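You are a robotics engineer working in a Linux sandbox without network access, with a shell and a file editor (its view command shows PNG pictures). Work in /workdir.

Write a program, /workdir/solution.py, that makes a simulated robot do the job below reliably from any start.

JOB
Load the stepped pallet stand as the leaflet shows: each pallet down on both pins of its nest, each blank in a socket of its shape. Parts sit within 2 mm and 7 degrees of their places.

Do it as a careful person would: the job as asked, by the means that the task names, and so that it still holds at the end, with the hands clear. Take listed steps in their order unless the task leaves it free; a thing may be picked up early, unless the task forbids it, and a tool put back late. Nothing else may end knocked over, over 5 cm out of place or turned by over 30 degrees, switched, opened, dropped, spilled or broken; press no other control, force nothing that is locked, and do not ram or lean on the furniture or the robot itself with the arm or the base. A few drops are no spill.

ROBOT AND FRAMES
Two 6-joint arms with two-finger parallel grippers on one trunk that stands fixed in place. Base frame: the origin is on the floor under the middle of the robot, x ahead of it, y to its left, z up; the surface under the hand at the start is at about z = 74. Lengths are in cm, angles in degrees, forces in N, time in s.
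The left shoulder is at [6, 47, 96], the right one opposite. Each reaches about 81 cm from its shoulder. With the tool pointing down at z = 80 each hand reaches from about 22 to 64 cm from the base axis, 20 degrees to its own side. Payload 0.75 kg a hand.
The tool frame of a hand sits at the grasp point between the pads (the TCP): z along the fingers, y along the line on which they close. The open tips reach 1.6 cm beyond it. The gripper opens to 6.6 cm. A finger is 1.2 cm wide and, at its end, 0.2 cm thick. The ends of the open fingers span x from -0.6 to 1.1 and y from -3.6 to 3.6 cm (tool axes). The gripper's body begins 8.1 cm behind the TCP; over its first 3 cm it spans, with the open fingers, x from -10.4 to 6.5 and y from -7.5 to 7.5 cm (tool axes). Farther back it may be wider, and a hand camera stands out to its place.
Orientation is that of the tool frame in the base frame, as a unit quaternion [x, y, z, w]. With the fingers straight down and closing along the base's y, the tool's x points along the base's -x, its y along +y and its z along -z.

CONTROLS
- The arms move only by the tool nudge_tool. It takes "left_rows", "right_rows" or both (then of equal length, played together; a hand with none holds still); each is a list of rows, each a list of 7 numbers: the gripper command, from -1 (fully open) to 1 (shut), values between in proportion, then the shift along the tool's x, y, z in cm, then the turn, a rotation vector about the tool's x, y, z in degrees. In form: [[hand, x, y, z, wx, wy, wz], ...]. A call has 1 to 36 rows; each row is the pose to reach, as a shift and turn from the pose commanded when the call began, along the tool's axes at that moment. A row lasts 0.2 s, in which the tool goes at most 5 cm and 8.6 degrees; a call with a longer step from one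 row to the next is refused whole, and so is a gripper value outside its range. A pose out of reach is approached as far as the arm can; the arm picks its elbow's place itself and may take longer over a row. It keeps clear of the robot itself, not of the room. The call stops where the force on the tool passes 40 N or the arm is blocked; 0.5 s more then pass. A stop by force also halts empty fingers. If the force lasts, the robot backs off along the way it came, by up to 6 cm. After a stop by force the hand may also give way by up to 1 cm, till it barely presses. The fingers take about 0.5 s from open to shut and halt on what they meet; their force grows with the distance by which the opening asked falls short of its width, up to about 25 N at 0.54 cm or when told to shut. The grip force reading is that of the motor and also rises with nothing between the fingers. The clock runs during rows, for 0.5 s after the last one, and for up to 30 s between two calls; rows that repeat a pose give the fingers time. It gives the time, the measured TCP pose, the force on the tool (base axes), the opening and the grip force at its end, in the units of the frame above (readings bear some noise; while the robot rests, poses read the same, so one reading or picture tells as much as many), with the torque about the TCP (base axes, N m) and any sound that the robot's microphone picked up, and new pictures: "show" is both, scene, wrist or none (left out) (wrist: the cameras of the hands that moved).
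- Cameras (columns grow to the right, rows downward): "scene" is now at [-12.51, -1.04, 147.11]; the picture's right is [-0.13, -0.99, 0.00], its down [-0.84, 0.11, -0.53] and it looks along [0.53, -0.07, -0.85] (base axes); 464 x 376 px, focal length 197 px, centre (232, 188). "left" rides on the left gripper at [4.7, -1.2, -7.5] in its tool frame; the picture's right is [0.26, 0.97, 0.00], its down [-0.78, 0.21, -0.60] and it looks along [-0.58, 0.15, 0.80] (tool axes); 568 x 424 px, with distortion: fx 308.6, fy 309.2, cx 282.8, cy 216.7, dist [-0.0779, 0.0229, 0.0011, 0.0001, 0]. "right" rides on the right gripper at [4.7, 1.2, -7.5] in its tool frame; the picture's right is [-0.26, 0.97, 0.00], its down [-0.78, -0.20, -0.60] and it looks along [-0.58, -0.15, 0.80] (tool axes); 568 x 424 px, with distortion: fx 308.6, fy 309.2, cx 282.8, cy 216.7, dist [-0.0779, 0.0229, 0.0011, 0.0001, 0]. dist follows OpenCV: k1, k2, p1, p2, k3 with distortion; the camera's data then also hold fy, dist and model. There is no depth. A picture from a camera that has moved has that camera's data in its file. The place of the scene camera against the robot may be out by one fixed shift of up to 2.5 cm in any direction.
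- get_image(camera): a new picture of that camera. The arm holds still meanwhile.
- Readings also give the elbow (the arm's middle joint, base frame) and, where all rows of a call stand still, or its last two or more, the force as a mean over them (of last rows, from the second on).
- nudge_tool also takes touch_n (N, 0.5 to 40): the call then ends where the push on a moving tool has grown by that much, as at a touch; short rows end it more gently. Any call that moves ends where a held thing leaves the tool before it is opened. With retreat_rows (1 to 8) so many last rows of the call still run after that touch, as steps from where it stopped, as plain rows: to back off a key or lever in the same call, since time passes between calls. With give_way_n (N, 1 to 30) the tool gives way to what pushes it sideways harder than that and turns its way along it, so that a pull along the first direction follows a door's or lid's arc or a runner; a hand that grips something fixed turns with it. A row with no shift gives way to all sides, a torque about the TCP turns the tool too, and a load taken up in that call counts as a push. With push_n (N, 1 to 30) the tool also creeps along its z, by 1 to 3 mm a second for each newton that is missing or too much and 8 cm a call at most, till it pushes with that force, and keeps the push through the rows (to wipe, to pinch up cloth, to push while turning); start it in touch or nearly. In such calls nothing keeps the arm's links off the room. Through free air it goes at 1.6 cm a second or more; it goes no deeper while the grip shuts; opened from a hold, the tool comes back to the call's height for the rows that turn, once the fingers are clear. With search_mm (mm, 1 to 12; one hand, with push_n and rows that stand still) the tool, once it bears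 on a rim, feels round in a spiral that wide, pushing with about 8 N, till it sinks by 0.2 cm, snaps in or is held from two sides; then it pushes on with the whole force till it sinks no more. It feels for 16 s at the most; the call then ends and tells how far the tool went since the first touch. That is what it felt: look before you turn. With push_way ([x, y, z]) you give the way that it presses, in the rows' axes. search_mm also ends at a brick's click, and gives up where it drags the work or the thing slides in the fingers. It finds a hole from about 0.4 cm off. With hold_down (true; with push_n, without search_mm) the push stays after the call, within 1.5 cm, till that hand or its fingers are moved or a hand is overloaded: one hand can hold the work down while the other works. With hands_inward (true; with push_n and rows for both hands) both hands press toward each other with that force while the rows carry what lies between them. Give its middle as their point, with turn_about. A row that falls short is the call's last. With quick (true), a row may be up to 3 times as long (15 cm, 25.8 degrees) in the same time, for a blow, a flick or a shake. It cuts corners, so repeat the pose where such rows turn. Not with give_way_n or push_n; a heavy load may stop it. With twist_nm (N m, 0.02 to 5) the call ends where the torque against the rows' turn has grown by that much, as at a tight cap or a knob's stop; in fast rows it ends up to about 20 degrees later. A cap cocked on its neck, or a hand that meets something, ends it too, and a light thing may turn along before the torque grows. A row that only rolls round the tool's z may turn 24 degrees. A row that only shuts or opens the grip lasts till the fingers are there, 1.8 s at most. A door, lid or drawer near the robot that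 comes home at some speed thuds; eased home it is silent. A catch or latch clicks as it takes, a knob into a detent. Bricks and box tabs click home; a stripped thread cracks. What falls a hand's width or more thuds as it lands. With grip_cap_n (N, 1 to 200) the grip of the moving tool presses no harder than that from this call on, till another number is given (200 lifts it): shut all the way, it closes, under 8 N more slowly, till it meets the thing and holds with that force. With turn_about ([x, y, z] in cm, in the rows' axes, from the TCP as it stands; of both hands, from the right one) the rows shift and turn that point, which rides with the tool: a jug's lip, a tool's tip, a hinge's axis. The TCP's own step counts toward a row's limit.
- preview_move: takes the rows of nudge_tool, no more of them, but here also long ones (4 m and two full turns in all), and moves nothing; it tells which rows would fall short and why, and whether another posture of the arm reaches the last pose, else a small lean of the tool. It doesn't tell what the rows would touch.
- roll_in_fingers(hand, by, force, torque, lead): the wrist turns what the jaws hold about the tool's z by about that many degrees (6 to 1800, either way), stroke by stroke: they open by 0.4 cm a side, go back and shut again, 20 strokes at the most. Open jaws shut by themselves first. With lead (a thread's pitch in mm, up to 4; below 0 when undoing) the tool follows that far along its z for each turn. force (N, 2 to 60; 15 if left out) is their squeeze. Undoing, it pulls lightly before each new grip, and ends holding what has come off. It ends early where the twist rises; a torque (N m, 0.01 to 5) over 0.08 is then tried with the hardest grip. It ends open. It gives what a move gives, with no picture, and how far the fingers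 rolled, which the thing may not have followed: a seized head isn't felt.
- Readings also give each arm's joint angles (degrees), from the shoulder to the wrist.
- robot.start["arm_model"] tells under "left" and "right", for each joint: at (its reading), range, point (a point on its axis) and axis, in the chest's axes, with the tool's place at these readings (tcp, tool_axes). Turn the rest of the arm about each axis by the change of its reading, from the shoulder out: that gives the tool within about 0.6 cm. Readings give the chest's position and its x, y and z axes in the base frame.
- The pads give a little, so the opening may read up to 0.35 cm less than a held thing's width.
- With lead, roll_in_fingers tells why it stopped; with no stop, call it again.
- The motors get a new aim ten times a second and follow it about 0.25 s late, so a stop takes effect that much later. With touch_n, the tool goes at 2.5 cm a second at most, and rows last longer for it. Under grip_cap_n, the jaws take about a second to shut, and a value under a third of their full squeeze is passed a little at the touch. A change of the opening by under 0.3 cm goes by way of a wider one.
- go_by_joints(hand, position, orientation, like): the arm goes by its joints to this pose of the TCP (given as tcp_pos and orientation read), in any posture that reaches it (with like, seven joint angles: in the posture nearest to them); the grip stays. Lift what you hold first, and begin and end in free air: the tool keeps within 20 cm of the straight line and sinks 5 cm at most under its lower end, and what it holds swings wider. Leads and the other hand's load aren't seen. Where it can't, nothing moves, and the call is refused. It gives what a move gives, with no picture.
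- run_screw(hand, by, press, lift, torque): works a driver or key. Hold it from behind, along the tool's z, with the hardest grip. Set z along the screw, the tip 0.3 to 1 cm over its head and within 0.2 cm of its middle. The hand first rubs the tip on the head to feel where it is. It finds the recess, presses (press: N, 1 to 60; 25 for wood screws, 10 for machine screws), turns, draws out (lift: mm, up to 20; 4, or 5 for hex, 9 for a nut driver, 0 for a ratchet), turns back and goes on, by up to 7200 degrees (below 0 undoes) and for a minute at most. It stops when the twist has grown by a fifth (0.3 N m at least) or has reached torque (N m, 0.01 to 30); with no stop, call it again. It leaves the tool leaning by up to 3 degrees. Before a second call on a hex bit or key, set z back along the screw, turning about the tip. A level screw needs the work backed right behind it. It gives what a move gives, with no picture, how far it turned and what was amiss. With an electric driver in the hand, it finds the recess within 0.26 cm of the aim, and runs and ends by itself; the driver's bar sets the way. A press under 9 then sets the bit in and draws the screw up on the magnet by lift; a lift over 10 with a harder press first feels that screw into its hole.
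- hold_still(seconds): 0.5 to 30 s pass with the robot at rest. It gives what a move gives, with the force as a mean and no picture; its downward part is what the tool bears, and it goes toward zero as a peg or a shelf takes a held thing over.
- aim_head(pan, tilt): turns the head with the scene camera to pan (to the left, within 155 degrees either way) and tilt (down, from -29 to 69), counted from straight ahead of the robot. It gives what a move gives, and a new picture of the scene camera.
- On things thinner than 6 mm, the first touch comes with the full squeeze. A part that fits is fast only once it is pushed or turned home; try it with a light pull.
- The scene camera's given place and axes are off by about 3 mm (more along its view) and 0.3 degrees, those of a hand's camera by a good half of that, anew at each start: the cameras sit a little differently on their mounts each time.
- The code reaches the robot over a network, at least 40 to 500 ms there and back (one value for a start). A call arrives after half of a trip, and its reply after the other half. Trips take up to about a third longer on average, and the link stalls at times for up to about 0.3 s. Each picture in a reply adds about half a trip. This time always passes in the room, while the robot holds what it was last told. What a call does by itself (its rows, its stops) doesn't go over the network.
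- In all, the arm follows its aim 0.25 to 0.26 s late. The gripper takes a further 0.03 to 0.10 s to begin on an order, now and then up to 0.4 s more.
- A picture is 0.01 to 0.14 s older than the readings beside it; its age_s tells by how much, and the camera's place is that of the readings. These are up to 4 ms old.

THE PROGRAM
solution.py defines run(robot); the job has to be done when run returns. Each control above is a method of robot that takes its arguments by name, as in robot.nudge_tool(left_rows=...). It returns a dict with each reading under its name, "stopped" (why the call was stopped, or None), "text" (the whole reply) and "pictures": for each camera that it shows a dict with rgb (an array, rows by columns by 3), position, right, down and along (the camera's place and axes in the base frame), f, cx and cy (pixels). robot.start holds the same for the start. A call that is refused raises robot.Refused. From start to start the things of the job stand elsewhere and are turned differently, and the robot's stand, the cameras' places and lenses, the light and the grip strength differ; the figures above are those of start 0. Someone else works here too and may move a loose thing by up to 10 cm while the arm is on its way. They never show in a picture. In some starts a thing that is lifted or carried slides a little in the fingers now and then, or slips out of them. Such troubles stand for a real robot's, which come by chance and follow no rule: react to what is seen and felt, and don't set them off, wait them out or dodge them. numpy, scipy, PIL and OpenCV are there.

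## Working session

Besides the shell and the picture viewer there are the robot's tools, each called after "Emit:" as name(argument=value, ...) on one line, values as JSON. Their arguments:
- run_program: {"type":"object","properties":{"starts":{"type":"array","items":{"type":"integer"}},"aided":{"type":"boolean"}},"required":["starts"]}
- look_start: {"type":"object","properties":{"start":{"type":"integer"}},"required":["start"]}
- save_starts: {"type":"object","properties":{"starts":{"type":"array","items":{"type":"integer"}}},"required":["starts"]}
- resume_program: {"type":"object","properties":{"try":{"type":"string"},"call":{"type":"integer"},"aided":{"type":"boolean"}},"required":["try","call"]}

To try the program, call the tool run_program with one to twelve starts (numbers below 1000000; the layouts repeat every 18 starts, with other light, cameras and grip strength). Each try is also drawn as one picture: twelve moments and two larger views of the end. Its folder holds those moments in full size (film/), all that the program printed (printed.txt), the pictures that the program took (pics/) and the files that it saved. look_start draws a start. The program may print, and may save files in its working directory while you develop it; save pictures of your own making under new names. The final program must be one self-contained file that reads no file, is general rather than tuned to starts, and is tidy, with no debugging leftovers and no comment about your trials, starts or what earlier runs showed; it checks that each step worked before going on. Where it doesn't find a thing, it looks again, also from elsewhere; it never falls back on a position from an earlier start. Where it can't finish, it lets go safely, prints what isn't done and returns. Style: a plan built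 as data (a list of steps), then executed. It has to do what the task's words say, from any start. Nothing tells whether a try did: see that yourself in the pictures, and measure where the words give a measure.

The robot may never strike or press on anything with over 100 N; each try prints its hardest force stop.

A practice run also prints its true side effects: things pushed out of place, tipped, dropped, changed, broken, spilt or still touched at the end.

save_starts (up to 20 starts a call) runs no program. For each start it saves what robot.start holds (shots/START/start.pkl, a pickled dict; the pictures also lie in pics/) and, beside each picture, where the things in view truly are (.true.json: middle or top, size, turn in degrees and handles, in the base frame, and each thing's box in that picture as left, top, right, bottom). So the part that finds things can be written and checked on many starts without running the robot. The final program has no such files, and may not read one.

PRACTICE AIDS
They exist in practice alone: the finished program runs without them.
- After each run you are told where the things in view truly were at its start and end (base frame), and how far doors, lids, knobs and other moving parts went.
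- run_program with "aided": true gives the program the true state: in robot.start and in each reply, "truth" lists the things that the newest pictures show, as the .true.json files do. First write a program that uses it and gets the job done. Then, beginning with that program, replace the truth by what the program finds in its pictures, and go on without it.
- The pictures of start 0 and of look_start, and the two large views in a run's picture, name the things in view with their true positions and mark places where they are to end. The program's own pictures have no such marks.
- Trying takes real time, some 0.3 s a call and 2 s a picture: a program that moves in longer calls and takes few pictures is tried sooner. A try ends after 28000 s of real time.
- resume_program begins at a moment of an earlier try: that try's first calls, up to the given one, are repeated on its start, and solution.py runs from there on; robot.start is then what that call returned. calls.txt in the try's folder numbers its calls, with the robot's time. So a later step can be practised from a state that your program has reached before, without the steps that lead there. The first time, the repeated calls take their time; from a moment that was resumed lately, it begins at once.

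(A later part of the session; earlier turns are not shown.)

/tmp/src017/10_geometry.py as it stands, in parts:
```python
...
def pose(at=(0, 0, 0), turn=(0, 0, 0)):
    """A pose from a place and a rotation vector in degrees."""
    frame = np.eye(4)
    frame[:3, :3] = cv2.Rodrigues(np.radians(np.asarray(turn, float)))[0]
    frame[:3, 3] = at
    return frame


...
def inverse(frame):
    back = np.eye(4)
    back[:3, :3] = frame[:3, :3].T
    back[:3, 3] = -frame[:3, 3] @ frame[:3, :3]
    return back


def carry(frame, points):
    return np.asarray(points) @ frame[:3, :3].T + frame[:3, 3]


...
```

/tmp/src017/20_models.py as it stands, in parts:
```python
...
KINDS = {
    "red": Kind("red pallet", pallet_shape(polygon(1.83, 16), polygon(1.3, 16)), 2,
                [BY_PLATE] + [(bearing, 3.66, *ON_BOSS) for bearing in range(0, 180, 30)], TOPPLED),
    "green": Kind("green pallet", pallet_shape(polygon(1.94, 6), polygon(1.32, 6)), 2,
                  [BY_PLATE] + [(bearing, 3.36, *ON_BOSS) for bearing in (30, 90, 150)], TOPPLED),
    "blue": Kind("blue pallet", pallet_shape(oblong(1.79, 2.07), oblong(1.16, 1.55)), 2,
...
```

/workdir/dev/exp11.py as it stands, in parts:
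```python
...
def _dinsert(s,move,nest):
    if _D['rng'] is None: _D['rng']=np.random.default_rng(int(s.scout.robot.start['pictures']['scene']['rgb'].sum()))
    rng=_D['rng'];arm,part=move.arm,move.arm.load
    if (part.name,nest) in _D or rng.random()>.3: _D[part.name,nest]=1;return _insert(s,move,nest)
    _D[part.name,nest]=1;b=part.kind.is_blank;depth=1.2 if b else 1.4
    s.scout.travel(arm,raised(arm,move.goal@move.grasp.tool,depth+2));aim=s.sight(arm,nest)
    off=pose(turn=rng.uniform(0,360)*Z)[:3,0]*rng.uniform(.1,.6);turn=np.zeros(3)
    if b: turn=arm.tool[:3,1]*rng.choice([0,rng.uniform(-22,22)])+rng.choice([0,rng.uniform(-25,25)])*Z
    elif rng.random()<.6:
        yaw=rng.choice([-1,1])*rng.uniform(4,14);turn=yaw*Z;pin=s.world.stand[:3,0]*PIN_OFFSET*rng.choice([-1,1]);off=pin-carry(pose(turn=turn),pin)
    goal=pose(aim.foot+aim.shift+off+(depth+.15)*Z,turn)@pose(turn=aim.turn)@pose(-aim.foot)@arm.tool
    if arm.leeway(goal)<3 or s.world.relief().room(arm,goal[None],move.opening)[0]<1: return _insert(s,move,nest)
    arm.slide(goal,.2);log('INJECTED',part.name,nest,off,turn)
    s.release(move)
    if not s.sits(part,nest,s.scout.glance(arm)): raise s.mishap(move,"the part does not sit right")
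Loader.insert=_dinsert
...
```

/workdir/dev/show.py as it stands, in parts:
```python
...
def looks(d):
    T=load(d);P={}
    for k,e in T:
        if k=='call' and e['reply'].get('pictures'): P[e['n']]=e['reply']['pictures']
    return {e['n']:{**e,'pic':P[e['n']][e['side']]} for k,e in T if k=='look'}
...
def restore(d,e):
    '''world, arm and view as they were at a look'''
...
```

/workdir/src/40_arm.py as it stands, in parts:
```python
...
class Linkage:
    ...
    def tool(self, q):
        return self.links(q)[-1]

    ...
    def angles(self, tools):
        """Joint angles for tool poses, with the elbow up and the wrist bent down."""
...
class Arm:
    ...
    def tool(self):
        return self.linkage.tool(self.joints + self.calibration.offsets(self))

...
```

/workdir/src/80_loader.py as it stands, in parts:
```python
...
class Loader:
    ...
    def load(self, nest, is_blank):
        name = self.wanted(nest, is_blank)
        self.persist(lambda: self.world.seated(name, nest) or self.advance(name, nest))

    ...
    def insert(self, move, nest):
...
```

Emit:
run_program(starts=[0,4,5,8,12,13,17,34], aided=true)

```text
start 0: the program ran to its end; ended at 6698 s after 2365 calls; force stops 1, the hardest at 43 N; side effects: none; picture: runs/018_start0/film.png
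truly, at the start (base frame, cm): blue pallet middle [28.8, -2.8, 75.2], turned -103.0 degrees; small aluminium block middle [68.4, -58.8, 75.7], turned 47.0 degrees; red pallet middle [26.7, -13.5, 75.2], turned -78.0 degrees; round brass blank middle [60.7, -56.0, 75.7], turned 29.0 degrees; green pallet middle [30.7, 10.7, 75.2], turned -89.0 degrees; hexagon steel blank middle [57.4, -74.6, 75.7], turned 29.0 degrees; green pallet middle [42.5, 16.5, 75.2], turned -153.0 degrees; hexagon steel blank middle [41.2, -66.5, 76.1], turned -78.0 degrees; blue pallet middle [43.0, 2.3, 75.2], turned -72.0 degrees; small aluminium block middle [39.8, -86.0, 75.7], turned 153.0 degrees; red pallet middle [44.0, -12.0, 75.2], turned 144.0 degrees; round brass blank middle [61.6, -43.8, 75.7], turned 109.0 degrees; red pallet middle [65.3, -30.2, 75.2], turned -15.0 degrees; round brass blank middle [30.1, -84.6, 75.7], turned 149.0 degrees; green pallet middle [53.2, 7.2, 75.2], turned -107.0 degrees; hexagon steel blank middle [25.0, -48.6, 75.7], turned 175.0 degrees
truly, at the end (base frame, cm): blue pallet middle [50.7, -45.0, 84.8], turned 90.0 degrees; small aluminium block middle [34.2, -25.0, 80.5], turned -90.0 degrees; red pallet middle [50.7, -25.0, 84.8], turned -90.0 degrees; round brass blank middle [42.5, -45.0, 83.5], turned 12.0 degrees; green pallet middle [50.7, -35.0, 84.8], turned -90.0 degrees; hexagon steel blank middle [42.5, -25.0, 83.5], turned 30.0 degrees; green pallet middle [42.5, -25.0, 81.8], turned 90.0 degrees; hexagon steel blank middle [50.7, -35.0, 86.5], turned -89.0 degrees; blue pallet middle [42.5, -35.0, 81.8], turned 90.0 degrees; small aluminium block middle [49.5, -39.0, 82.9], turned 87.0 degrees; red pallet middle [42.5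, -45.0, 81.8], turned 90.0 degrees; round brass blank middle [50.7, -25.1, 86.5], turned 126.0 degrees; red pallet middle [34.3, -35.0, 78.8], turned -90.0 degrees; round brass blank middle [34.3, -35.0, 80.5], turned -49.0 degrees; green pallet middle [34.3, -45.0, 78.8], turned 90.0 degrees; hexagon steel blank middle [34.3, -45.0, 80.5], turned -150.0 degrees
The stand is loaded.

start 4: the program ran to its end; ended at 2892 s after 1200 calls; force stops 5, the hardest at 42 N; side effects: none; picture: runs/018_start4/film.png
truly, at the start (base frame, cm): blue pallet middle [29.0, 21.7, 75.2], turned -28.0 degrees; small aluminium block middle [42.4, -76.8, 75.7], turned -146.0 degrees; red pallet middle [22.2, -11.7, 75.2], turned -77.0 degrees; round brass blank middle [42.4, -68.9, 76.1], turned 138.0 degrees; green pallet middle [24.6, 0.9, 75.2], turned -174.0 degrees; hexagon steel blank middle [32.9, -49.2, 75.7], turned -138.0 degrees; green pallet middle [39.7, 12.0, 75.2], turned 59.0 degrees; hexagon steel blank middle [33.6, -82.7, 75.7], turned -47.0 degrees; blue pallet middle [37.6, -3.0, 75.2], turned 123.0 degrees; small aluminium block middle [38.5, -61.2, 76.1], turned 158.0 degrees; red pallet middle [35.8, -11.2, 75.2], turned 83.0 degrees; round brass blank middle [55.2, -40.1, 75.7], turned 106.0 degrees; red pallet middle [54.6, -10.9, 75.2], turned 137.0 degrees; round brass blank middle [36.1, -55.5, 76.1], turned -12.0 degrees; green pallet middle [50.4, 14.7, 75.2], turned 165.0 degrees; hexagon steel blank middle [57.2, -49.8, 75.7], turned -158.0 degrees
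truly, at the end (base frame, cm): blue pallet middle [37.5, -30.0, 81.8], turned -90.0 degrees; small aluminium block middle [29.3, -20.0, 80.5], turned -90.0 degrees; red pallet middle [45.7, -20.0, 84.8], turned -90.0 degrees; round brass blank middle [29.3, -30.0, 80.5], turned -72.0 degrees; green pallet middle [45.7, -30.0, 84.8], turned -90.0 degrees; hexagon steel blank middle [29.3, -40.0, 80.5], turned -149.0 degrees; green pallet middle [37.5, -20.0, 81.8], turned -90.0 degrees; hexagon steel blank middle [37.5, -20.0, 83.5], turned -90.0 degrees; blue pallet middle [45.7, -40.0, 84.8], turned -90.0 degrees; small aluminium block middle [45.7, -40.0, 86.5], turned 90.0 degrees; red pallet middle [37.5, -40.0, 81.8], turned 90.0 degrees; round brass blank middle [37.5, -39.9, 83.5], turned 151.0 degrees; red pallet middle [29.3, -30.0, 78.8], turned 90.0 degrees; round brass blank middle [45.7, -20.0, 86.5], turned -10.0 degrees; green pallet middle [29.3, -40.0, 78.8], turned -90.0 degrees; hexagon steel blank middle [45.8, -30.0, 86.5], turned -90.0 degrees
The stand is loaded.

start 5: the program ran to its end; ended at 1284 s after 666 calls; force stops 1, the hardest at 40 N; side effects: none; picture: runs/018_start5/film.png
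truly, at the start (base frame, cm): blue pallet middle [26.2, 0.2, 75.2], turned -5.0 degrees; small aluminium block middle [45.0, -65.2, 76.1], turned -25.0 degrees; red pallet middle [29.3, -10.0, 75.2], turned -85.0 degrees; round brass blank middle [58.9, -60.1, 75.7], turned -48.0 degrees; green pallet middle [47.6, 16.2, 75.2], turned 142.0 degrees; hexagon steel blank middle [63.5, -50.3, 75.7], turned 151.0 degrees; green pallet middle [35.6, 0.9, 75.2], turned -51.0 degrees; hexagon steel blank middle [47.6, -56.2, 76.1], turned -104.0 degrees; blue pallet middle [40.0, -10.0, 75.2], turned -109.0 degrees; small aluminium block middle [49.3, -86.8, 75.7], turned -88.0 degrees; red pallet middle [61.3, -23.0, 75.2], turned -150.0 degrees; round brass blank middle [60.0, -66.1, 75.7], turned 63.0 degrees; red pallet middle [60.5, -12.5, 75.2], turned 92.0 degrees; round brass blank middle [67.5, -68.2, 75.7], turned 120.0 degrees; green pallet middle [51.7, -0.9, 75.2], turned 6.0 degrees; hexagon steel blank middle [47.9, -71.1, 76.1], turned 176.0 degrees
truly, at the end (base frame, cm): blue pallet middle [42.5, -35.0, 81.8], turned -90.0 degrees; small aluminium block middle [50.8, -45.0, 86.5], turned -90.0 degrees; red pallet middle [50.7, -25.0, 84.8], turned -90.0 degrees; round brass blank middle [50.7, -25.1, 86.5], turned 84.0 degrees; green pallet middle [34.3, -45.0, 78.8], turned 90.0 degrees; hexagon steel blank middle [50.7, -35.0, 86.5], turned 151.0 degrees; green pallet middle [50.7, -35.0, 84.8], turned -90.0 degrees; hexagon steel blank middle [42.5, -24.9, 83.5], turned -150.0 degrees; blue pallet middle [34.3, -25.0, 78.8], turned 90.0 degrees; small aluminium block middle [42.5, -35.0, 83.5], turned -90.0 degrees; red pallet middle [42.5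, -45.0, 81.8], turned 90.0 degrees; round brass blank middle [42.5, -45.0, 83.5], turned 61.0 degrees; red pallet middle [34.3, -35.0, 78.8], turned 90.0 degrees; round brass blank middle [34.4, -35.0, 80.5], turned 121.0 degrees; green pallet middle [42.5, -25.0, 81.8], turned 90.0 degrees; hexagon steel blank middle [34.3, -45.0, 80.5], turned -90.0 degrees
The stand is loaded.

start 8: the program ran to its end; ended at 1541 s after 633 calls; force stops 0; side effects: none; picture: runs/018_start8/film.png
truly, at the start (base frame, cm): blue pallet middle [30.7, -5.3, 75.2], turned -81.0 degrees; small aluminium block middle [57.9, -66.9, 75.7], turned -140.0 degrees; red pallet middle [28.5, -14.9, 75.2], turned -96.0 degrees; round brass blank middle [51.1, -65.3, 76.1], turned -134.0 degrees; green pallet middle [26.9, 2.9, 75.2], turned -113.0 degrees; hexagon steel blank middle [33.1, -68.7, 76.1], turned 115.0 degrees; green pallet middle [46.3, 13.3, 75.2], turned -177.0 degrees; hexagon steel blank middle [62.7, -37.6, 75.7], turned 65.0 degrees; blue pallet middle [46.7, -5.1, 75.2], turned -108.0 degrees; small aluminium block middle [31.2, -76.4, 76.1], turned 68.0 degrees; red pallet middle [38.4, -14.9, 75.2], turned -19.0 degrees; round brass blank middle [28.9, -67.6, 76.1], turned 145.0 degrees; red pallet middle [58.4, -13.4, 75.2], turned 52.0 degrees; round brass blank middle [42.1, -75.7, 76.1], turned -17.0 degrees; green pallet middle [55.9, 3.8, 75.2], turned 88.0 degrees; hexagon steel blank middle [47.2, -86.1, 75.7], turned -24.0 degrees
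truly, at the end (base frame, cm): blue pallet middle [42.5, -35.0, 81.8], turned -90.0 degrees; small aluminium block middle [50.7, -45.0, 86.5], turned 90.0 degrees; red pallet middle [50.7, -25.0, 84.8], turned 90.0 degrees; round brass blank middle [34.3, -35.0, 80.5], turned -123.0 degrees; green pallet middle [50.7, -35.0, 84.8], turned 90.0 degrees; hexagon steel blank middle [50.7, -35.0, 86.5], turned 90.0 degrees; green pallet middle [42.5, -25.0, 81.8], turned 90.0 degrees; hexagon steel blank middle [34.3, -45.0, 80.5], turned 31.0 degrees; blue pallet middle [34.3, -25.0, 78.8], turned -90.0 degrees; small aluminium block middle [42.6, -35.0, 83.5], turned -90.0 degrees; red pallet middle [42.5, -45.0, 81.8], turned -90.0 degrees; round brass blank middle [42.5, -45.0, 83.5], turned 143.0 degrees; red pallet middle [34.3, -35.0, 78.8], turned 90.0 degrees; green pallet middle [34.3, -45.0, 78.8], turned 90.0 degrees; hexagon steel blank middle [42.5, -25.0, 83.5], turned -30.0 degrees; blue pallet middle [50.7, -45.0, 84.8], turned 90.0 degrees
The stand is loaded.

start 12: the program ran to its end; ended at 1353 s after 715 calls; force stops 0; side effects: none; picture: runs/018_start12/film.png
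truly, at the start (base frame, cm): blue pallet middle [40.1, 24.1, 75.2], turned -153.0 degrees; small aluminium block middle [31.6, -71.1, 76.1], turned 2.0 degrees; red pallet middle [53.2, -5.4, 75.2], turned 86.0 degrees; round brass blank middle [59.4, -37.8, 75.7], turned -158.0 degrees; green pallet middle [31.1, 3.9, 75.2], turned -164.0 degrees; hexagon steel blank middle [31.1, -61.8, 76.1], turned 62.0 degrees; green pallet middle [40.2, 3.6, 75.2], turned -131.0 degrees; hexagon steel blank middle [35.7, -67.4, 76.1], turned 8.0 degrees; blue pallet middle [21.9, -2.3, 75.2], turned -149.0 degrees; small aluminium block middle [55.0, -50.8, 75.7], turned 27.0 degrees; red pallet middle [38.8, -8.9, 75.2], turned -134.0 degrees; round brass blank middle [42.5, -51.4, 76.1], turned -69.0 degrees; red pallet middle [57.8, -17.7, 75.2], turned 12.0 degrees; round brass blank middle [61.2, -52.7, 75.7], turned -112.0 degrees; green pallet middle [56.2, 13.9, 75.2], turned 176.0 degrees; hexagon steel blank middle [33.9, -79.8, 75.7], turned 124.0 degrees
truly, at the end (base frame, cm): blue pallet middle [29.3, -20.0, 78.8], turned -90.0 degrees; small aluminium block middle [37.5, -30.0, 83.5], turned -90.0 degrees; red pallet middle [37.5, -40.0, 81.8], turned -90.0 degrees; round brass blank middle [45.7, -20.0, 86.5], turned -145.0 degrees; green pallet middle [45.7, -30.0, 84.8], turned -90.0 degrees; hexagon steel blank middle [37.5, -20.0, 83.5], turned 30.0 degrees; green pallet middle [37.5, -20.0, 81.8], turned -90.0 degrees; hexagon steel blank middle [29.3, -40.0, 80.5], turned 30.0 degrees; blue pallet middle [45.7, -40.0, 84.8], turned 90.0 degrees; small aluminium block middle [45.7, -40.0, 86.5], turned -90.0 degrees; red pallet middle [45.7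, -20.0, 84.8], turned 90.0 degrees; round brass blank middle [37.4, -40.0, 83.5], turned -58.0 degrees; red pallet middle [29.3, -30.0, 78.8], turned 90.0 degrees; round brass blank middle [29.4, -30.0, 80.5], turned -99.0 degrees; green pallet middle [29.3, -40.0, 78.8], turned -90.0 degrees; hexagon steel blank middle [45.7, -30.0, 86.5], turned -89.0 degrees
The stand is loaded.

start 13: the program ran to its end; ended at 1271 s after 631 calls; force stops 0; side effects: none; picture: runs/018_start13/film.png
truly, at the start (base frame, cm): blue pallet middle [22.7, 1.0, 75.2], turned -111.0 degrees; small aluminium block middle [30.8, -70.9, 76.1], turned -99.0 degrees; red pallet middle [25.1, -9.9, 75.2], turned -92.0 degrees; round brass blank middle [37.3, -71.0, 76.1], turned 64.0 degrees; green pallet middle [42.5, 4.9, 75.2], turned 88.0 degrees; hexagon steel blank middle [59.3, -39.9, 75.7], turned 114.0 degrees; green pallet middle [36.7, 16.0, 75.2], turned -66.0 degrees; hexagon steel blank middle [31.7, -84.2, 75.7], turned -146.0 degrees; blue pallet middle [31.0, 1.3, 75.2], turned -1.0 degrees; red pallet middle [39.8, -5.6, 75.2], turned -77.0 degrees; round brass blank middle [42.5, -78.7, 75.7], turned -57.0 degrees; red pallet middle [55.5, -18.0, 75.2], turned -15.0 degrees; round brass blank middle [33.3, -49.0, 75.7], turned -101.0 degrees; green pallet middle [50.5, 13.6, 75.2], turned 13.0 degrees; hexagon steel blank middle [42.2, -63.9, 76.1], turned 102.0 degrees; blue pallet middle [52.9, -4.8, 75.2], turned -136.0 degrees
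truly, at the end (base frame, cm): blue pallet middle [37.5, -30.0, 81.8], turned -90.0 degrees; small aluminium block middle [29.3, -20.0, 80.5], turned 90.0 degrees; red pallet middle [37.5, -40.0, 81.8], turned 90.0 degrees; round brass blank middle [29.3, -30.1, 80.5], turned -171.0 degrees; green pallet middle [45.7, -30.0, 84.8], turned -90.0 degrees; hexagon steel blank middle [29.3, -40.0, 80.5], turned 31.0 degrees; green pallet middle [29.3, -40.0, 78.8], turned -90.0 degrees; hexagon steel blank middle [37.5, -20.0, 83.5], turned -90.0 degrees; blue pallet middle [45.7, -40.0, 84.8], turned -90.0 degrees; small aluminium block middle [45.7, -40.0, 86.5], turned 90.0 degrees; red pallet middle [45.7, -20.0, 84.8], turned -90.0 degrees; round brass blank middle [45.7, -19.9, 86.5], turned -156.0 degrees; red pallet middle [29.3, -30.0, 78.8], turned -90.0 degrees; round brass blank middle [37.5, -40.0, 83.5], turned -104.0 degrees; green pallet middle [37.5, -20.0, 81.8], turned -90.0 degrees; hexagon steel blank middle [45.7, -30.0, 86.5], turned 90.0 degrees
The stand is loaded.

start 17: the program ran to its end; ended at 5801 s after 2166 calls; force stops 0; side effects: none; picture: runs/018_start17/film.png
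truly, at the start (base frame, cm): blue pallet middle [54.2, -1.6, 75.2], turned 4.0 degrees; small aluminium block middle [44.2, -60.2, 76.1], turned 179.0 degrees; red pallet middle [31.4, -9.8, 75.2], turned -67.0 degrees; round brass blank middle [63.0, -73.1, 75.7], turned 31.0 degrees; green pallet middle [30.9, 10.9, 75.2], turned -88.0 degrees; hexagon steel blank middle [49.3, -79.3, 75.7], turned 127.0 degrees; green pallet middle [45.4, 7.7, 75.2], turned -95.0 degrees; hexagon steel blank middle [37.4, -55.5, 76.1], turned 134.0 degrees; blue pallet middle [40.0, 0.6, 75.2], turned -83.0 degrees; small aluminium block middle [38.0, -78.0, 75.7], turned 161.0 degrees; red pallet middle [44.0, -10.0, 75.2], turned -83.0 degrees; round brass blank middle [64.0, -58.1, 75.7], turned -32.0 degrees; red pallet middle [51.2, 20.3, 75.2], turned 156.0 degrees; round brass blank middle [65.2, -52.1, 75.7], turned -14.0 degrees; green pallet middle [56.4, 10.5, 75.2], turned 87.0 degrees; hexagon steel blank middle [29.9, -42.8, 75.7], turned 29.0 degrees
truly, at the end (base frame, cm): blue pallet middle [39.3, -20.0, 78.8], turned -90.0 degrees; small aluminium block middle [39.7, -20.0, 80.7], turned 90.0 degrees; red pallet middle [55.7, -20.0, 84.8], turned -90.0 degrees; round brass blank middle [39.3, -30.0, 80.5], turned 175.0 degrees; green pallet middle [55.7, -30.0, 84.8], turned -90.0 degrees; hexagon steel blank middle [55.7, -30.0, 86.5], turned 150.0 degrees; green pallet middle [47.5, -20.0, 81.8], turned -90.0 degrees; hexagon steel blank middle [39.4, -40.0, 80.5], turned 90.0 degrees; blue pallet middle [55.7, -40.0, 84.8], turned 90.0 degrees; small aluminium block middle [47.6, -30.0, 83.5], turned -90.0 degrees; red pallet middle [47.5, -40.0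, 81.8], turned -90.0 degrees; round brass blank middle [55.7, -20.1, 86.5], turned 12.0 degrees; red pallet middle [39.3, -30.0, 78.8], turned 90.0 degrees; round brass blank middle [47.5, -40.0, 83.5], turned -6.0 degrees; green pallet middle [39.3, -40.0, 78.8], turned 90.0 degrees; hexagon steel blank middle [47.5, -20.0, 83.5], turned 30.0 degrees
The stand is loaded.

start 34: the program ran to its end; ended at 1060 s after 615 calls; force stops 0; side effects: none; picture: runs/018_start34/film.png
truly, at the start (base frame, cm): blue pallet middle [26.3, -0.5, 75.2], turned -80.0 degrees; small aluminium block middle [25.9, -60.9, 76.1], turned -142.0 degrees; red pallet middle [36.1, -9.3, 75.2], turned 81.0 degrees; round brass blank middle [46.4, -71.2, 76.1], turned 54.0 degrees; green pallet middle [48.3, -7.9, 75.2], turned -18.0 degrees; hexagon steel blank middle [53.7, -40.6, 75.7], turned 12.0 degrees; green pallet middle [24.9, 9.0, 75.2], turned 48.0 degrees; hexagon steel blank middle [22.6, -76.6, 75.7], turned 94.0 degrees; blue pallet middle [37.0, -0.2, 75.2], turned -61.0 degrees; small aluminium block middle [42.8, -48.9, 75.7], turned -43.0 degrees; red pallet middle [53.0, 1.4, 75.2], turned -109.0 degrees; round brass blank middle [58.9, -40.7, 75.7], turned 26.0 degrees; red pallet middle [58.1, -22.3, 75.2], turned 86.0 degrees; round brass blank middle [35.7, -68.5, 76.1], turned 93.0 degrees; green pallet middle [49.3, 14.8, 75.2], turned -172.0 degrees; hexagon steel blank middle [58.5, -49.4, 75.7], turned 34.0 degrees
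truly, at the end (base frame, cm): blue pallet middle [45.7, -40.0, 84.8], turned 90.0 degrees; small aluminium block middle [37.5, -30.0, 83.5], turned 90.0 degrees; red pallet middle [37.5, -40.0, 81.8], turned -90.0 degrees; round brass blank middle [29.3, -30.0, 80.5], turned 50.0 degrees; green pallet middle [45.7, -30.0, 84.8], turned -90.0 degrees; hexagon steel blank middle [29.4, -40.0, 80.5], turned -30.0 degrees; green pallet middle [37.5, -20.0, 81.8], turned 90.0 degrees; hexagon steel blank middle [45.7, -30.0, 86.5], turned 91.0 degrees; blue pallet middle [37.5, -30.0, 81.8], turned -90.0 degrees; small aluminium block middle [29.3, -20.0, 80.5], turned -90.0 degrees; red pallet middle [29.3, -30.0, 78.8], turned -90.0 degrees; round brass blank middle [45.7, -20.0, 86.5], turned 26.0 degrees; red pallet middle [45.7, -20.0, 84.8], turned 90.0 degrees; round brass blank middle [37.5, -40.1, 83.5], turned 91.0 degrees; green pallet middle [29.3, -40.0, 78.8], turned -90.0 degrees; hexagon steel blank middle [37.5, -20.0, 83.5], turned 30.0 degrees
The stand is loaded.
```

```bash
cd /workdir; for s in 0 4 5 8 12 13 17 34; do echo "== $s"; grep -E "INJECTED|TROUBLE|FAILED|DOUBTED \[\(" runs/018_start$s/out.txt | tr -s ' ' | sed -e 's/TROUBLE the/T/; s/INJECTED/INJ/; s/part does not sit right/nosit/' | cut -c1-75 | head -34 | tr '\n' '|' | sed 's/|\([0-9]* [0-9]* INJ\)/\n\1/g'; echo; done
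```

```text
== 0
104 232 INJ red (2, 0) [0.01 0.26 0. ] [-0. -0. -5.61]|107 237 T nosit 
201 445 INJ green (1, 0) [ 0.04 -0.45 0. ] [0. 0. 9.67]|204 449 T nosit 
329 723 INJ aluminium (2, 2) [-0.55 -0.2 0. ] [-0.03 4.16 -0.05]|332 728 T nosit |500 1263 TROUBLE it is not clear how the part lies in the fingers |512 1294 T part is not where it was |670 1803 T right arm stopped (stopped in row 7 (right hand): the arm was bl|694 1851 T right arm stopped (stopped in row 16 (right hand): the arm was b|767 1990 T part does not go down into its seat |841 2131 T part does not go down into its seat |918 2316 T part does not go down into its seat |964 2413 T nosit |1112 2920 T part is not where it was |1261 3446 T part is not where it was |1414 3983 T fingers did not close on the part |1578 4519 T right arm stopped (stopped in row 4 (right hand): the force on |1609 4597 T right arm stopped (stopped in row 7 (right hand): the arm was b|1658 4707 TROUBLE row 1 steps farther than a row can; nothing moved Traceba|1658 4707 FAILED seat the blank of nest C-3 row 1 steps farther than a row 
1705 4806 INJ brass (2, 0) [0.13 0.18 0. ] [-6.86 -7. 0.08]|1708 4810 T nosit |1912 5420 T part does not go down into its seat |1923 5450 T part is not where it was 
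2205 6151 INJ aluminium (0, 0) [-0.06 0.52 0. ] [ 0.07 -10.83 -21.88]|2208 6155 T nosit |
== 4
94 290 INJ blue (2, 2) [ 0.02 -0.35 0. ] [0. 0. 7.38]|97 294 T nosit 
136 392 INJ green (2, 1) [0.02 0.3 0. ] [-0. -0. -6.42]|139 396 T nosit |295 735 T part is not where it was 
307 761 INJ green (1, 0) [-0.02 0.37 -0. ] [0. 0. 7.79]|310 765 T nosit 
461 1100 INJ blue (0, 0) [-0.08 -0.64 -0. ] [ -0. -0. -13.78]|464 1104 T nosit |498 1176 T right arm stopped (its fingers are empty) |555 1282 T nosit |722 1798 T right arm stopped (stopped in row 4 (right hand): the force on t|750 1854 T right arm stopped (stopped in row 4 (right hand): the force on t|774 1903 T right arm stopped (stopped in row 11 (right hand): the force on |804 1981 T right arm stopped (stopped in row 4 (right hand): the force on t|844 2076 T right arm stopped (stopped in row 4 (right hand): the arm was bl|907 2205 T right arm stopped (its fingers are empty) |999 2443 T nosit 
1052 2587 INJ steel (1, 0) [-0.15 0.15 0. ] [ 0. 0. 16.09]|1055 2591 T nosit |1114 2715 T right arm stopped (stopped in row 5 (right hand): the force on |
== 5
62 162 INJ blue (2, 2) [ 0.28 -0.33 0. ] [0. 0. 0.]|65 166 T nosit |87 222 T right arm stopped (stopped in row 5 (right hand): the force on the|127 302 T right arm stopped (its fingers are empty) 
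258 510 INJ green (1, 0) [-0.01 0.24 -0. ] [0. 0. 5.]|261 515 T nosit |312 637 T left arm stopped (its fingers are empty) |432 838 T right arm stopped (its fingers are empty) 
472 908 INJ brass (2, 0) [ 0.31 -0.1 0. ] [0. 0. 7.05]|475 912 T nosit 
588 1140 INJ steel (0, 2) [-0.39 -0.32 0. ] [ 0. -0. -1.15]|591 1144 T nosit |
== 8
86 222 INJ green (2, 1) [ 0.02 -0.49 0. ] [0. 0. 0.]|89 226 T nosit 
169 392 INJ blue (1, 1) [-0.14 -0.14 0. ] [0. 0. 0.]
263 597 INJ blue (0, 0) [-0.06 -0.53 -0. ] [ -0. -0. -11.24]|266 602 T nosit |283 678 T part is not under the hand |340 883 T part is not under the hand 
601 1469 INJ brass (0, 1) [ 0.03 -0.51 0. ] [0. 0. 0.]|
== 12
43 118 INJ blue (2, 2) [0.01 0.25 0. ] [-0. -0. -5.36]|46 121 T nosit |80 186 T part is not where it was 
95 223 INJ green (2, 1) [-0.02 -0.3 -0. ] [-0. -0. -6.38]|98 227 T nosit 
212 438 INJ green (1, 0) [-0.01 0.5 0. ] [0. 0. 0.]|215 441 T nosit 
339 668 INJ blue (0, 0) [-0.28 -0.5 0. ] [0. 0. 0.]|342 672 T nosit 
379 746 INJ aluminium (2, 2) [-0.24 0.16 0. ] [ 0. 0. 18.6]|382 749 T nosit 
531 1035 INJ aluminium (1, 1) [ 0.43 -0.27 0. ] [ -0.04 -17.85 0.19]|534 1039 T nosit |
== 13
41 115 T right arm stopped (its fingers are empty) |42 116 T right arm stopped (stopped in row 1 (right hand): the held thing l
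79 202 INJ blue (2, 2) [-0.11 -0.57 0. ] [0. 0. 0.]|82 206 T nosit 
195 418 INJ blue (1, 1) [0.24 0.17 0. ] [0. 0. 0.]
379 763 INJ brass (2, 0) [-0.03 -0.32 0. ] [ 0. 0. 24.97]|382 766 T nosit |423 854 T right arm stopped (its fingers are empty) 
522 1065 INJ steel (0, 2) [ 0.4 -0.15 0. ] [-10.48 6.14 -13.98]|525 1068 T nosit |
== 17
239 502 INJ green (0, 2) [0.09 0.07 0. ] [0. 0. 0.]
311 640 INJ aluminium (2, 2) [0.29 0.12 0. ] [ 0.14 11.72 -0.05]|314 644 T nosit |517 1167 T part does not go down into its seat |583 1286 T nosit 
949 2082 INJ brass (0, 1) [ 0.12 -0.46 0. ] [-12.84 -12.74 -0.03]|952 2086 T nosit 
1065 2355 INJ aluminium (0, 0) [-0.29 0.05 0. ] [ 0.12 11.54 4.29]|1068 2360 T nosit |1322 3187 TROUBLE no aluminium block can be taken |1433 3527 T part is not where it was |1797 4644 TROUBLE no aluminium block can be taken |2157 5775 TROUBLE no aluminium block can be taken |2157 5775 FAILED seat the blank of nest A-1 no aluminium block can be taken|
== 34
75 158 INJ green (2, 1) [0.01 0.25 0. ] [-0. -0. -5.24]|78 162 T nosit |139 253 T part is not where it was 
176 318 INJ blue (1, 1) [ 0.04 -0.25 0. ] [0. 0. 0.]
191 352 INJ green (1, 0) [ 0.39 -0.19 0. ] [0. 0. 0.]|194 355 T nosit 
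296 570 INJ red (0, 1) [-0.03 0.38 -0. ] [0. 0. 8.1]|299 575 T nosit 
398 741 INJ steel (2, 1) [-0.1 0.1 0. ] [10.74 -6.11 0.01]|401 745 T nosit |
```

```bash
cd /workdir; cat > dev/lg.sh <<'E'
#!/bin/sh
awk -v a=$2 -v b=$3 '$1>=a && $1<=b' /workdir/runs/$1/out.txt | grep -vE "${4:- look | hold |slid\?}" | tr -s ' ' | cut -c1-${5:-120}
E
chmod +x dev/lg.sh; dev/lg.sh 018_start4 700 860 " look | hold |slid\?|sight|hover"; echo; dev/lg.sh 018_start5 65 90
```

```text
702 1755 SLID 0.57 0.66 127 135 [-0.07 -0.18 -0.36 0.66 26.67 -0.86]
705 1762 entered -0.64
706 1766 WIGGLED -0.56
707 1769 WIGGLED -0.58
709 1772 SLID 0.17 0.64 138 98 [ 0.92 0.4 0.34 -0.55 40.43 -0.09]
711 1776 SLID 0.31 0.51 97 122 [-0.19 -0.01 -0.5 -0. 1.28 0.56]
713 1784 SLID 0.35 0.54 120 119 [-0.15 0.15 0.22 -0.44 8.6 -0.43]
715 1787 SLID 0.56 0.58 118 118 [ 0.01 0.16 -0.09 -0.48 10.32 0.12]
722 1798 TROUBLE the right arm stopped (stopped in row 4 (right hand): the force on the tool passed its limit at 40 N (t
725 1802 SLID 0.14 0.45 116 90 [ -0.62 0.01 -0.03 0.07 -34.46 0.54]
725 1802 PUT False [ 57.5 -59.5 75.73] cost 0.21 opening 4.00 lean 14.41
727 1807 SLID 0.46 0.66 93 112 [ -0.68 -0.02 -1.45 -0.94 -20.69 0.04]
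728 1812 lowered 0.14
731 1816 PICK aluminium (2, 2) right [ 57.85 -59.17 75.56] cost 15.42 slop 0 width 2.20 opening 4.00 lean 19.77
735 1823 close [ 0.01 -0. 0. 0.02 0.02 0.32] 0.84 150
737 1828 shut 2.08 [ 0.05 -0.13 -0.03 0.06 0.18 0.24]
739 1830 PUT True [ 45.65 -40.47 86.53] cost 4.89 opening 4.00 lean 20.00
743 1838 SLID 0.27 0.70 120 116 [ -0.33 0.04 -0.22 -0.69 -15.26 0.68]
745 1843 SLID 0.38 0.82 110 114 [ -0.56 -0.12 -0.19 1.13 -34.9 -0.07]
747 1848 SLID 0.38 0.83 108 105 [ 0.09 -0.09 -0.08 1.22 -33.33 0.01]
749 1851 SLID 0.62 0.78 111 113 [ 0.42 -0.09 -0.49 0.98 -32.03 -0.29]
750 1854 TROUBLE the right arm stopped (stopped in row 4 (right hand): the force on the tool passed its limit at 42 N (t
753 1858 SLID 0.75 0.67 101 104 [-0.11 -0.03 -0.12 -0.4 36.94 -0.98]
753 1858 PUT False [27.5 -5.5 75.73] cost 3.57 opening 4.00 lean 56.87
755 1864 SLID 0.64 0.68 102 106 [-0.11 -0. -0.62 -1.37 28.38 -0.47]
756 1868 lowered 0.20
759 1872 PICK aluminium (2, 2) right [28.39 -5.59 75.8 ] cost 15.33 slop 0 width 2.20 opening 4.00 lean 19.95
763 1879 close [-0.09 0.06 -0.1 -0.24 -0.95 0.39] 0.62 143
765 1884 shut 2.09 [ 0.03 -0.18 0.14 -0.22 0.17 0.34]
767 1886 PUT True [ 45.65 -40.47 86.53] cost 4.89 opening 4.00 lean 20.00
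769 1892 SLID 0.47 0.59 113 117 [ 0.13 0.09 0.16 -0.65 -5.24 -0.55]
771 1895 SLID 0.32 0.62 117 107 [ 0.01 0.07 -0.2 -0.34 -13.06 0.36]
773 1899 SLID 0.27 0.65 106 123 [ -0.37 -0.14 -0.38 1.29 -34.37 0.18]
774 1903 TROUBLE the right arm stopped (stopped in row 11 (right hand): the force on the tool passed its limit at 40 N (
777 1907 SLID 0.48 0.83 113 114 [-0.26 -0.08 -1.35 0.35 28.4 0.65]
777 1907 PUT False [34. -4.5 75.73] cost 2.60 opening 4.00 lean 48.33
780 1920 lowered 1.01
783 1924 PICK aluminium (2, 2) right [34.02 -3.99 76.1 ] cost 15.50 slop 0 width 2.20 opening 4.00 lean 19.57
787 1936 close [-0.01 0.02 -0.05 0.36 0.03 0.41] 0.86 143
789 1940 shut 2.10 [ 0.16 -0.04 0.17 0.04 -0.12 0.02]
791 1942 PUT True [ 45.65 -40.47 86.53] cost 4.89 opening 4.00 lean 20.00
796 1959 SLID 0.50 0.73 121 103 [-0.36 -0. -0.36 0.02 23.51 -0.2 ]
798 1964 SLID 0.25 0.58 128 114 [ -0.67 -0.12 -0.05 1.48 -37.51 -0.14]
801 1975 SLID 0.48 0.77 104 101 [ -0.11 0. -0.6 -1.43 -35.76 -0.91]
804 1981 TROUBLE the right arm stopped (stopped in row 4 (right hand): the force on the tool passed its limit at 40 N (t
807 1985 PUT False [34. -4. 75.73] cost 0.69 opening 4.00 lean 14.79
810 1996 SLID 0.67 0.70 111 115 [ -0.71 -0.08 0.01 0.66 -22.96 0.48]
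811 2001 lowered -0.03
814 2005 PICK aluminium (2, 2) right [ 38.29 -61.78 75.94] cost 15.60 slop 0 width 2.20 opening 4.00 lean 0.48
818 2016 close [ 0.02 -0. 0.03 0.09 -0.02 0.33] 0.86 129
820 2021 shut 2.12 [ 0.02 0.04 0.06 0.06 -0.22 -0.2 ]
822 2023 PUT True [ 45.65 -40.47 86.53] cost 5.50 opening 4.00 lean 0.00
826 2034 SLID 0.34 0.73 118 130 [-0.03 -0.03 -0.35 -0.14 22.63 0.18]
828 2040 SLID 0.65 0.68 134 127 [-0.16 -0.08 -0.13 0.03 6.62 1.31]
830 2045 SLID 0.57 0.76 134 112 [ 0.17 -0.1 0.19 0.57 -14.82 1.96]
832 2050 SLID 0.59 0.71 113 93 [ -0.22 -0.14 1.01 -0.6 -16.11 0.34]
836 2057 SLID 0.70 0.76 98 89 [ -0.31 -0.09 1.24 -0.42 -15.34 -0.8 ]
837 2059 entered 0.25
838 2063 WIGGLED 0.22
839 2066 WIGGLED 0.23
841 2069 SLID 0.59 0.58 99 95 [ 0.02 -0.04 0.08 0.58 -15.37 0.13]
843 2073 SLID 0.53 0.57 92 116 [ 0.1 -0.14 0.18 0.11 -14.52 -0.17]
844 2076 TROUBLE the right arm stopped (stopped in row 4 (right hand): the arm was blocked; the commanded pose is now th
847 2080 PUT False [ 57.5 -59.5 75.73] cost 0.24 opening 4.00 lean 14.47
850 2090 SLID 0.37 0.71 123 114 [-0.02 0. -1.63 -0.1 17.14 -0.75]
851 2099 lowered 0.26
854 2103 PICK aluminium (2, 2) right [ 57.84 -59.54 75.62] cost 15.31 slop 0 width 2.20 opening 4.00 lean 19.90
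858 2112 close [ 0.01 -0.03 -0.09 0.17 -0.72 0.67] 0.68 149
860 2116 shut 2.11 [ 0.38 -0.02 0.24 -0.22 -0.44 0.06]

65 166 seated blue (2, 2) [ 0.04 -0.13 -0.21 0.04 -0.2 -1.72] 0.12 0.17 446 0.00
65 166 TROUBLE the part does not sit right 
66 168 LOST blue [ 51.74 -45.04 86.63]
78 202 PICK blue (2, 2) right [ 48.9 -15.69 75.64] cost 12.96 slop 0 width 4.60 opening 6.40 lean 19.60
80 212 hover [-0.1 -0.22 -0.4 -0.08 -0.19 -0.25] 1.56 0.84
82 215 close [-0.01 -0.07 -0.03 -0.35 0.1 -0. ] 0.64 400
84 219 shut 4.52 [-0.04 0.29 0.19 0.42 -0.05 0.26]
86 221 PUT True [ 51.41 -44.76 83.57] cost 1.69 opening 6.40 lean 20.00
87 222 TROUBLE the right arm stopped (stopped in row 5 (right hand): the force on the tool passed its limit at 40 N (the
90 226 SLID 0.09 0.75 330 149 [ 0.28 0.07 -0.29 -0.73 34.21 -1.07]
90 226 PUT False [ 46.5 -11. 73.95] cost 6.43 opening 6.40 lean 54.62
```

```bash
cd /workdir; export OMP_NUM_THREADS=1 OPENBLAS_NUM_THREADS=1; python3 dev/show.py 018_start4 741,743,745,769 2 1.0; cp /tmp/m.png /tmp/m1.png;  python3 dev/show.py 018_start5 65,78,80,86 2 1.0
```

```text
(no output)
```

View /tmp/m1.png

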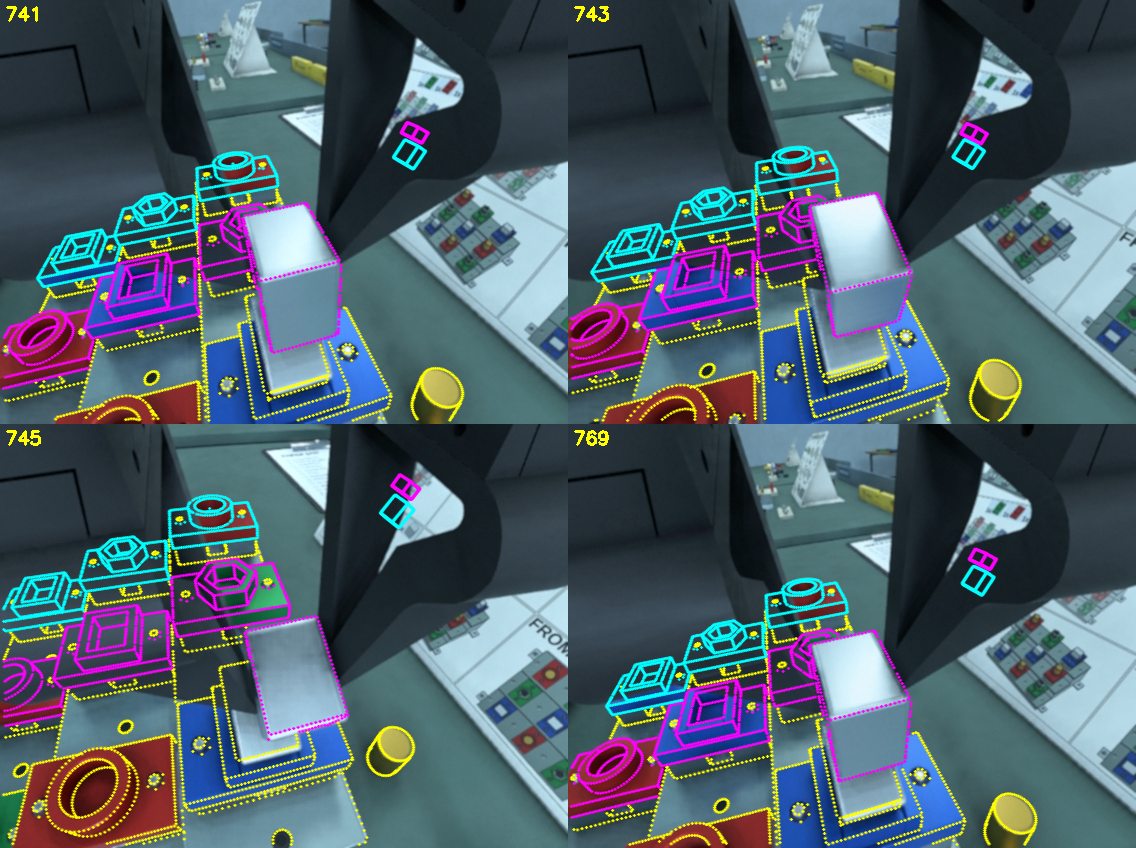

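View /tmp/m.png

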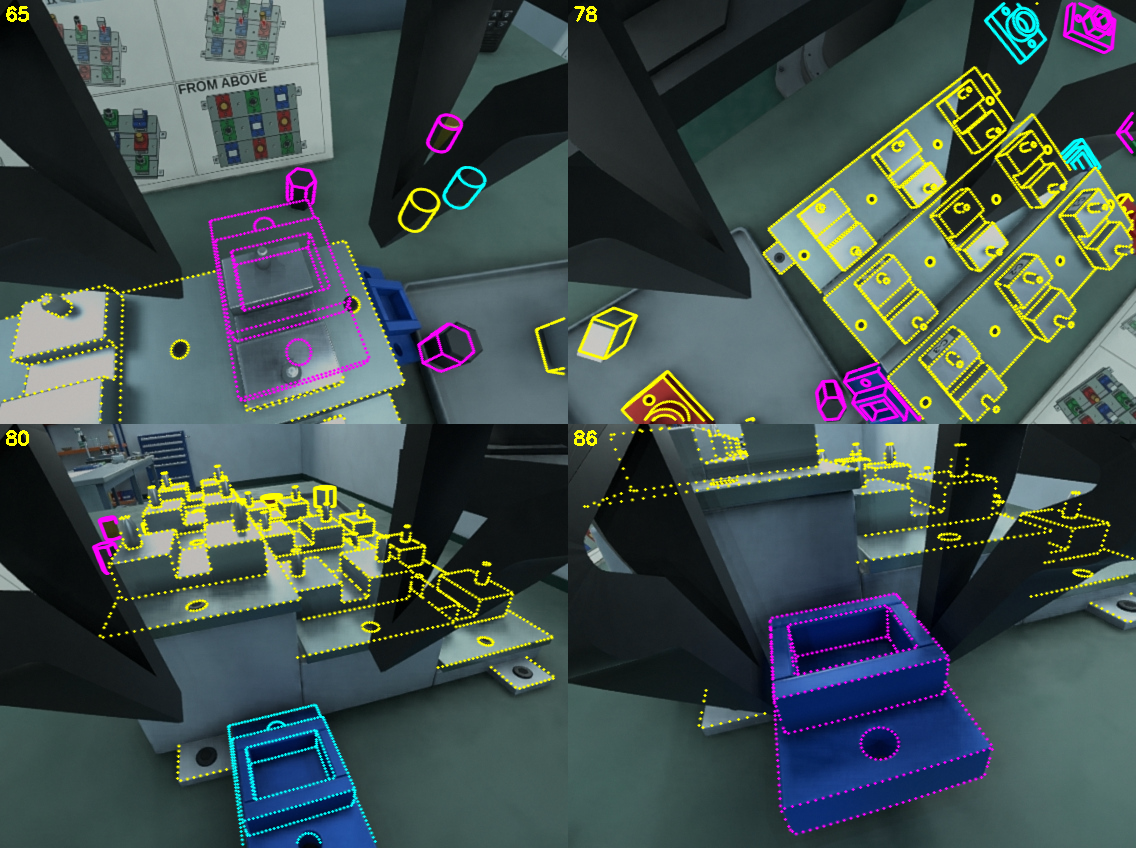

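```bash
cd /workdir; export OMP_NUM_THREADS=1 OPENBLAS_NUM_THREADS=1; dev/lg.sh 018_start4 535 562 " look |slid\?|hover"; grep -c . /dev/null; dev/lg.sh 018_start4 562 700 " look | hold |slid|sight|hover|SLID"; dev/lg.sh 018_start4 900 1120 " look | hold |slid|sight|hover|SLID|close|shut|entered|down|PUT" 110; cat > /tmp/t.py <<'E'
import sys;sys.path.insert(0,'/workdir/dev')
from show import *
d='runs/018_start5';L=looks(d);W,a,v=restore(d,L[86]);e=[e for k,e in load(d) if k=='call' and e['n']==87][0]
print(e['reply']['stopped'],e['reply']['right_wrist_force'])
for r in [[0]*7]+e['args']['right_rows'][:9]:
    t=a.tool@pose(r[1:4],r[4:]);c=carry(inverse(W.stand)@t@L[86]['hold'],KINDS['blue'].corners);print(t[:3,3],c[c[:,1].argmin()],a.linkage.angles(t))
E
python3 /tmp/t.py; python3 dev/show.py 018_start4 552,555,999,1112 2 1.0
```

```text
535 1245 hold 0.83 100 [ -0.31 -0.03 0.05 -1.13 -16.28 -0.21] 2.13
535 1245 sight [-0.02 -0.04 -1.83] [-0.17 0.49 0.11] [-10.6, 1.4, -0.2]
536 1248 entered 0.15
537 1252 WIGGLED 0.18
538 1255 WIGGLED 0.18
539 1258 WIGGLED 0.18
541 1261 hold 0.82 99 [ -0.31 -0.02 0.05 -1.22 -16.73 -0.27] 2.13
541 1261 sight [-0.39 0.06 -2.72] [0.67 2.15 0.1 ] [0.2, -0.9, -8.1]
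543 1264 hold 0.82 101 [ -0.3 -0.03 0.04 -1.21 -16.19 -0.2 ] 2.13
543 1264 sight [-0.12 -0.18 -2.3 ] [-0.7 0.36 0. ] [-11.6, 0.8, -0.5]
545 1267 hold 0.81 103 [ -0.31 -0.03 0.04 -1.27 -16.76 -0.31] 2.13
545 1267 sight [-0.3 0.01 -1.98] [ 0.03 0.6 -0.21] [-4.0, 0.1, 1.6]
547 1270 hold 0.82 100 [ -0.3 -0.03 0.04 -1.17 -16.19 -0.23] 2.13
547 1270 sight [-0.13 -0. -1.66] [-0.43 -0.17 0.33] [1.2, -1.2, 3.2]
549 1272 hold 0.82 103 [ -0.31 -0.03 0.04 -1.27 -16.72 -0.28] 2.13
549 1272 sight [ 0.03 0.04 -1.5 ] [ 0.14 -0.16 -0.16] [0.9, -0.1, 4.4]
550 1275 entered 0.75
551 1277 down 0.27
552 1277 hold 0.83 94 [ -0.3 -0.04 0.03 -0.77 -16.29 -0.23] 2.13
552 1277 sight [-0. 0.07 -0.32] [-0.25 -0.42 -0.16] [-2.3, -1.1, 13.6]
555 1282 seated aluminium (2, 2) [-0.08 0.53 0.13 -0.01 -0.2 5.39] 0.53 0.29 95 0.01
555 1282 TROUBLE the part does not sit right 
556 1285 LOST aluminium [ 45.71 -40.61 86.65]
0
679 1689 PICK aluminium (2, 2) right [ 42.2 -77.38 75.82] cost 15.60 slop 0 width 2.20 opening 4.00 lean 19.92
684 1706 close [-0.04 0.01 -0.07 -0.05 0.27 0.34] 0.84 149
686 1710 shut 2.11 [0.23 0.05 0.01 0.16 0.05 0.12]
688 1713 PUT True [ 45.65 -40.47 86.53] cost 4.89 opening 4.00 lean 20.00
907 2205 TROUBLE the right arm stopped (its fingers are empty) 
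908 2207 LOST brass [ 51.19 -51.16 83.57]
955 2362 PICK brass (2, 0) right [ 36.05 -56.15 76.02] cost 10.31 slop 0 width 2.50 opening 4.30 lean 0.28
975 2400 seated brass (2, 0) [ 0.09 -0. -0.03 0.04 0.02 -0. ] 0.07 0.85 75 0.21
975 2400 STEP seat the blank of nest B-3
975 2400 PICK brass (1, 2) right [ 55.12 -40.66 75.87] cost 11.47 slop 0 width 2.50 opening 4.30 lean 19.44
999 2443 seated brass (1, 2) [ 0.02 -0.1 -0.14 0.04 0.05 0. ] 0.04 0.61 84 0.23
999 2443 TROUBLE the part does not sit right 
1000 2446 LOST brass [ 37.57 -40.49 83.33]
1012 2488 PICK brass (1, 2) right [ 37.73 -40.51 84.22] cost 12.30 slop 0 width 2.50 opening 4.30 lean 0.12
1016 2496 seated brass (1, 2) [ 0.01 0.09 -0.1 0.01 0.04 0. ] 0.06 0.83 77 0.19
1016 2496 STEP seat the blank of nest B-2
1016 2496 PICK aluminium (1, 1) right [ 37.63 -48.82 76.11] cost 11.39 slop 0 width 3.00 opening 4.80 lean 20.
1035 2547 WIGGLED 1.01
1040 2554 seated aluminium (1, 1) [-0.08 -0.04 0.04 0.01 0.01 -0.2 ] 0.09 0.92 93 0.02
1040 2554 STEP seat the blank of nest B-1
1040 2554 PICK steel (1, 0) right [ 33.27 -83.35 75.33] cost 11.30 slop 0 width 2.20 opening 4.00 lean 0.83
1052 2587 INJECTED steel (1, 0) [-0.15 0.15 0. ] [ 0. 0. 16.09]
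1055 2591 seated steel (1, 0) [-0.03 0.28 -0.05 0. 0.06 -3.57] 0.28 0.15 84 0.14
1055 2591 TROUBLE the part does not sit right 
1056 2594 LOST steel [ 37.38 -20.18 84.68]
1065 2618 PICK steel (1, 0) right [ 37.73 -21.23 84. ] cost 19.83 slop 0 width 2.20 opening 4.00 lean 28.86
1069 2633 seated steel (1, 0) [-0.13 -0.05 -0. 0. -0. 0.31] 0.14 0.04 118 0.03
1085 2662 WIGGLED 0.07
1086 2665 WIGGLED 0.07
1098 2684 seated steel (1, 0) [ 0.04 -0.01 -0.08 -0.05 0.02 -0.41] 0.02 0.89 76 0.08
1098 2684 STEP seat the blank of nest A-3
1098 2684 PICK steel (0, 2) right [ 32.73 -49.91 74.63] cost 13.89 slop 0 width 2.20 opening 4.00 lean 0.17
1114 2715 TROUBLE the right arm stopped (stopped in row 5 (right hand): the force on the tool passed its limit
1120 2729 lowered 0.30
stopped in row 5 (right hand): the force on the tool passed its limit at 40 N (the readings are from after the stop); the commanded pose is now the measured one [-5.1, -5.4, 1.0]
[ 48.58 -16.23  77.52] [ 7.78 15.02  1.78] [ 41.53  59.64  49.55 -15.13  85.85 134.84]
[ 48.55 -16.25  78.49] [ 7.76 14.99  2.75] [ 41.52  58.6   49.67 -15.1   86.73 134.6 ]
[ 48.48 -16.32  81.42] [ 7.68 14.92  5.68] [ 41.51  55.76  49.48 -15.05  89.66 133.82]
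[ 48.43 -16.41  84.35] [ 7.63 14.83  8.61] [ 41.49  53.37  48.41 -15.13  93.01 132.93]
[ 48.8  -17.23  85.68] [ 3.55 13.98  9.97] [ 40.36  51.29  49.62 -14.63  93.07 128.68]
[ 49.52 -18.41  87.12] [ 4.55 12.66 12.49] [ 38.6   48.74  51.32 -13.97  92.31 122.41]
[ 50.24 -19.7   87.51] [ 5.55 11.26 12.8 ] [ 36.72  46.72  54.05 -13.25  89.93 116.1 ]
[ 50.86 -20.98  88.46] [ 6.44  9.88 13.67] [ 34.9   44.41  56.22 -12.55  88.43 109.8 ]
[ 51.45 -22.35  88.52] [ 7.34  8.44 13.63] [ 33.    42.51  59.37 -11.84  85.5  103.49]
[ 51.96 -23.75  88.55] [ 8.16  7.   13.56] [ 31.09  40.61  62.55 -11.15  82.52  97.17]
```

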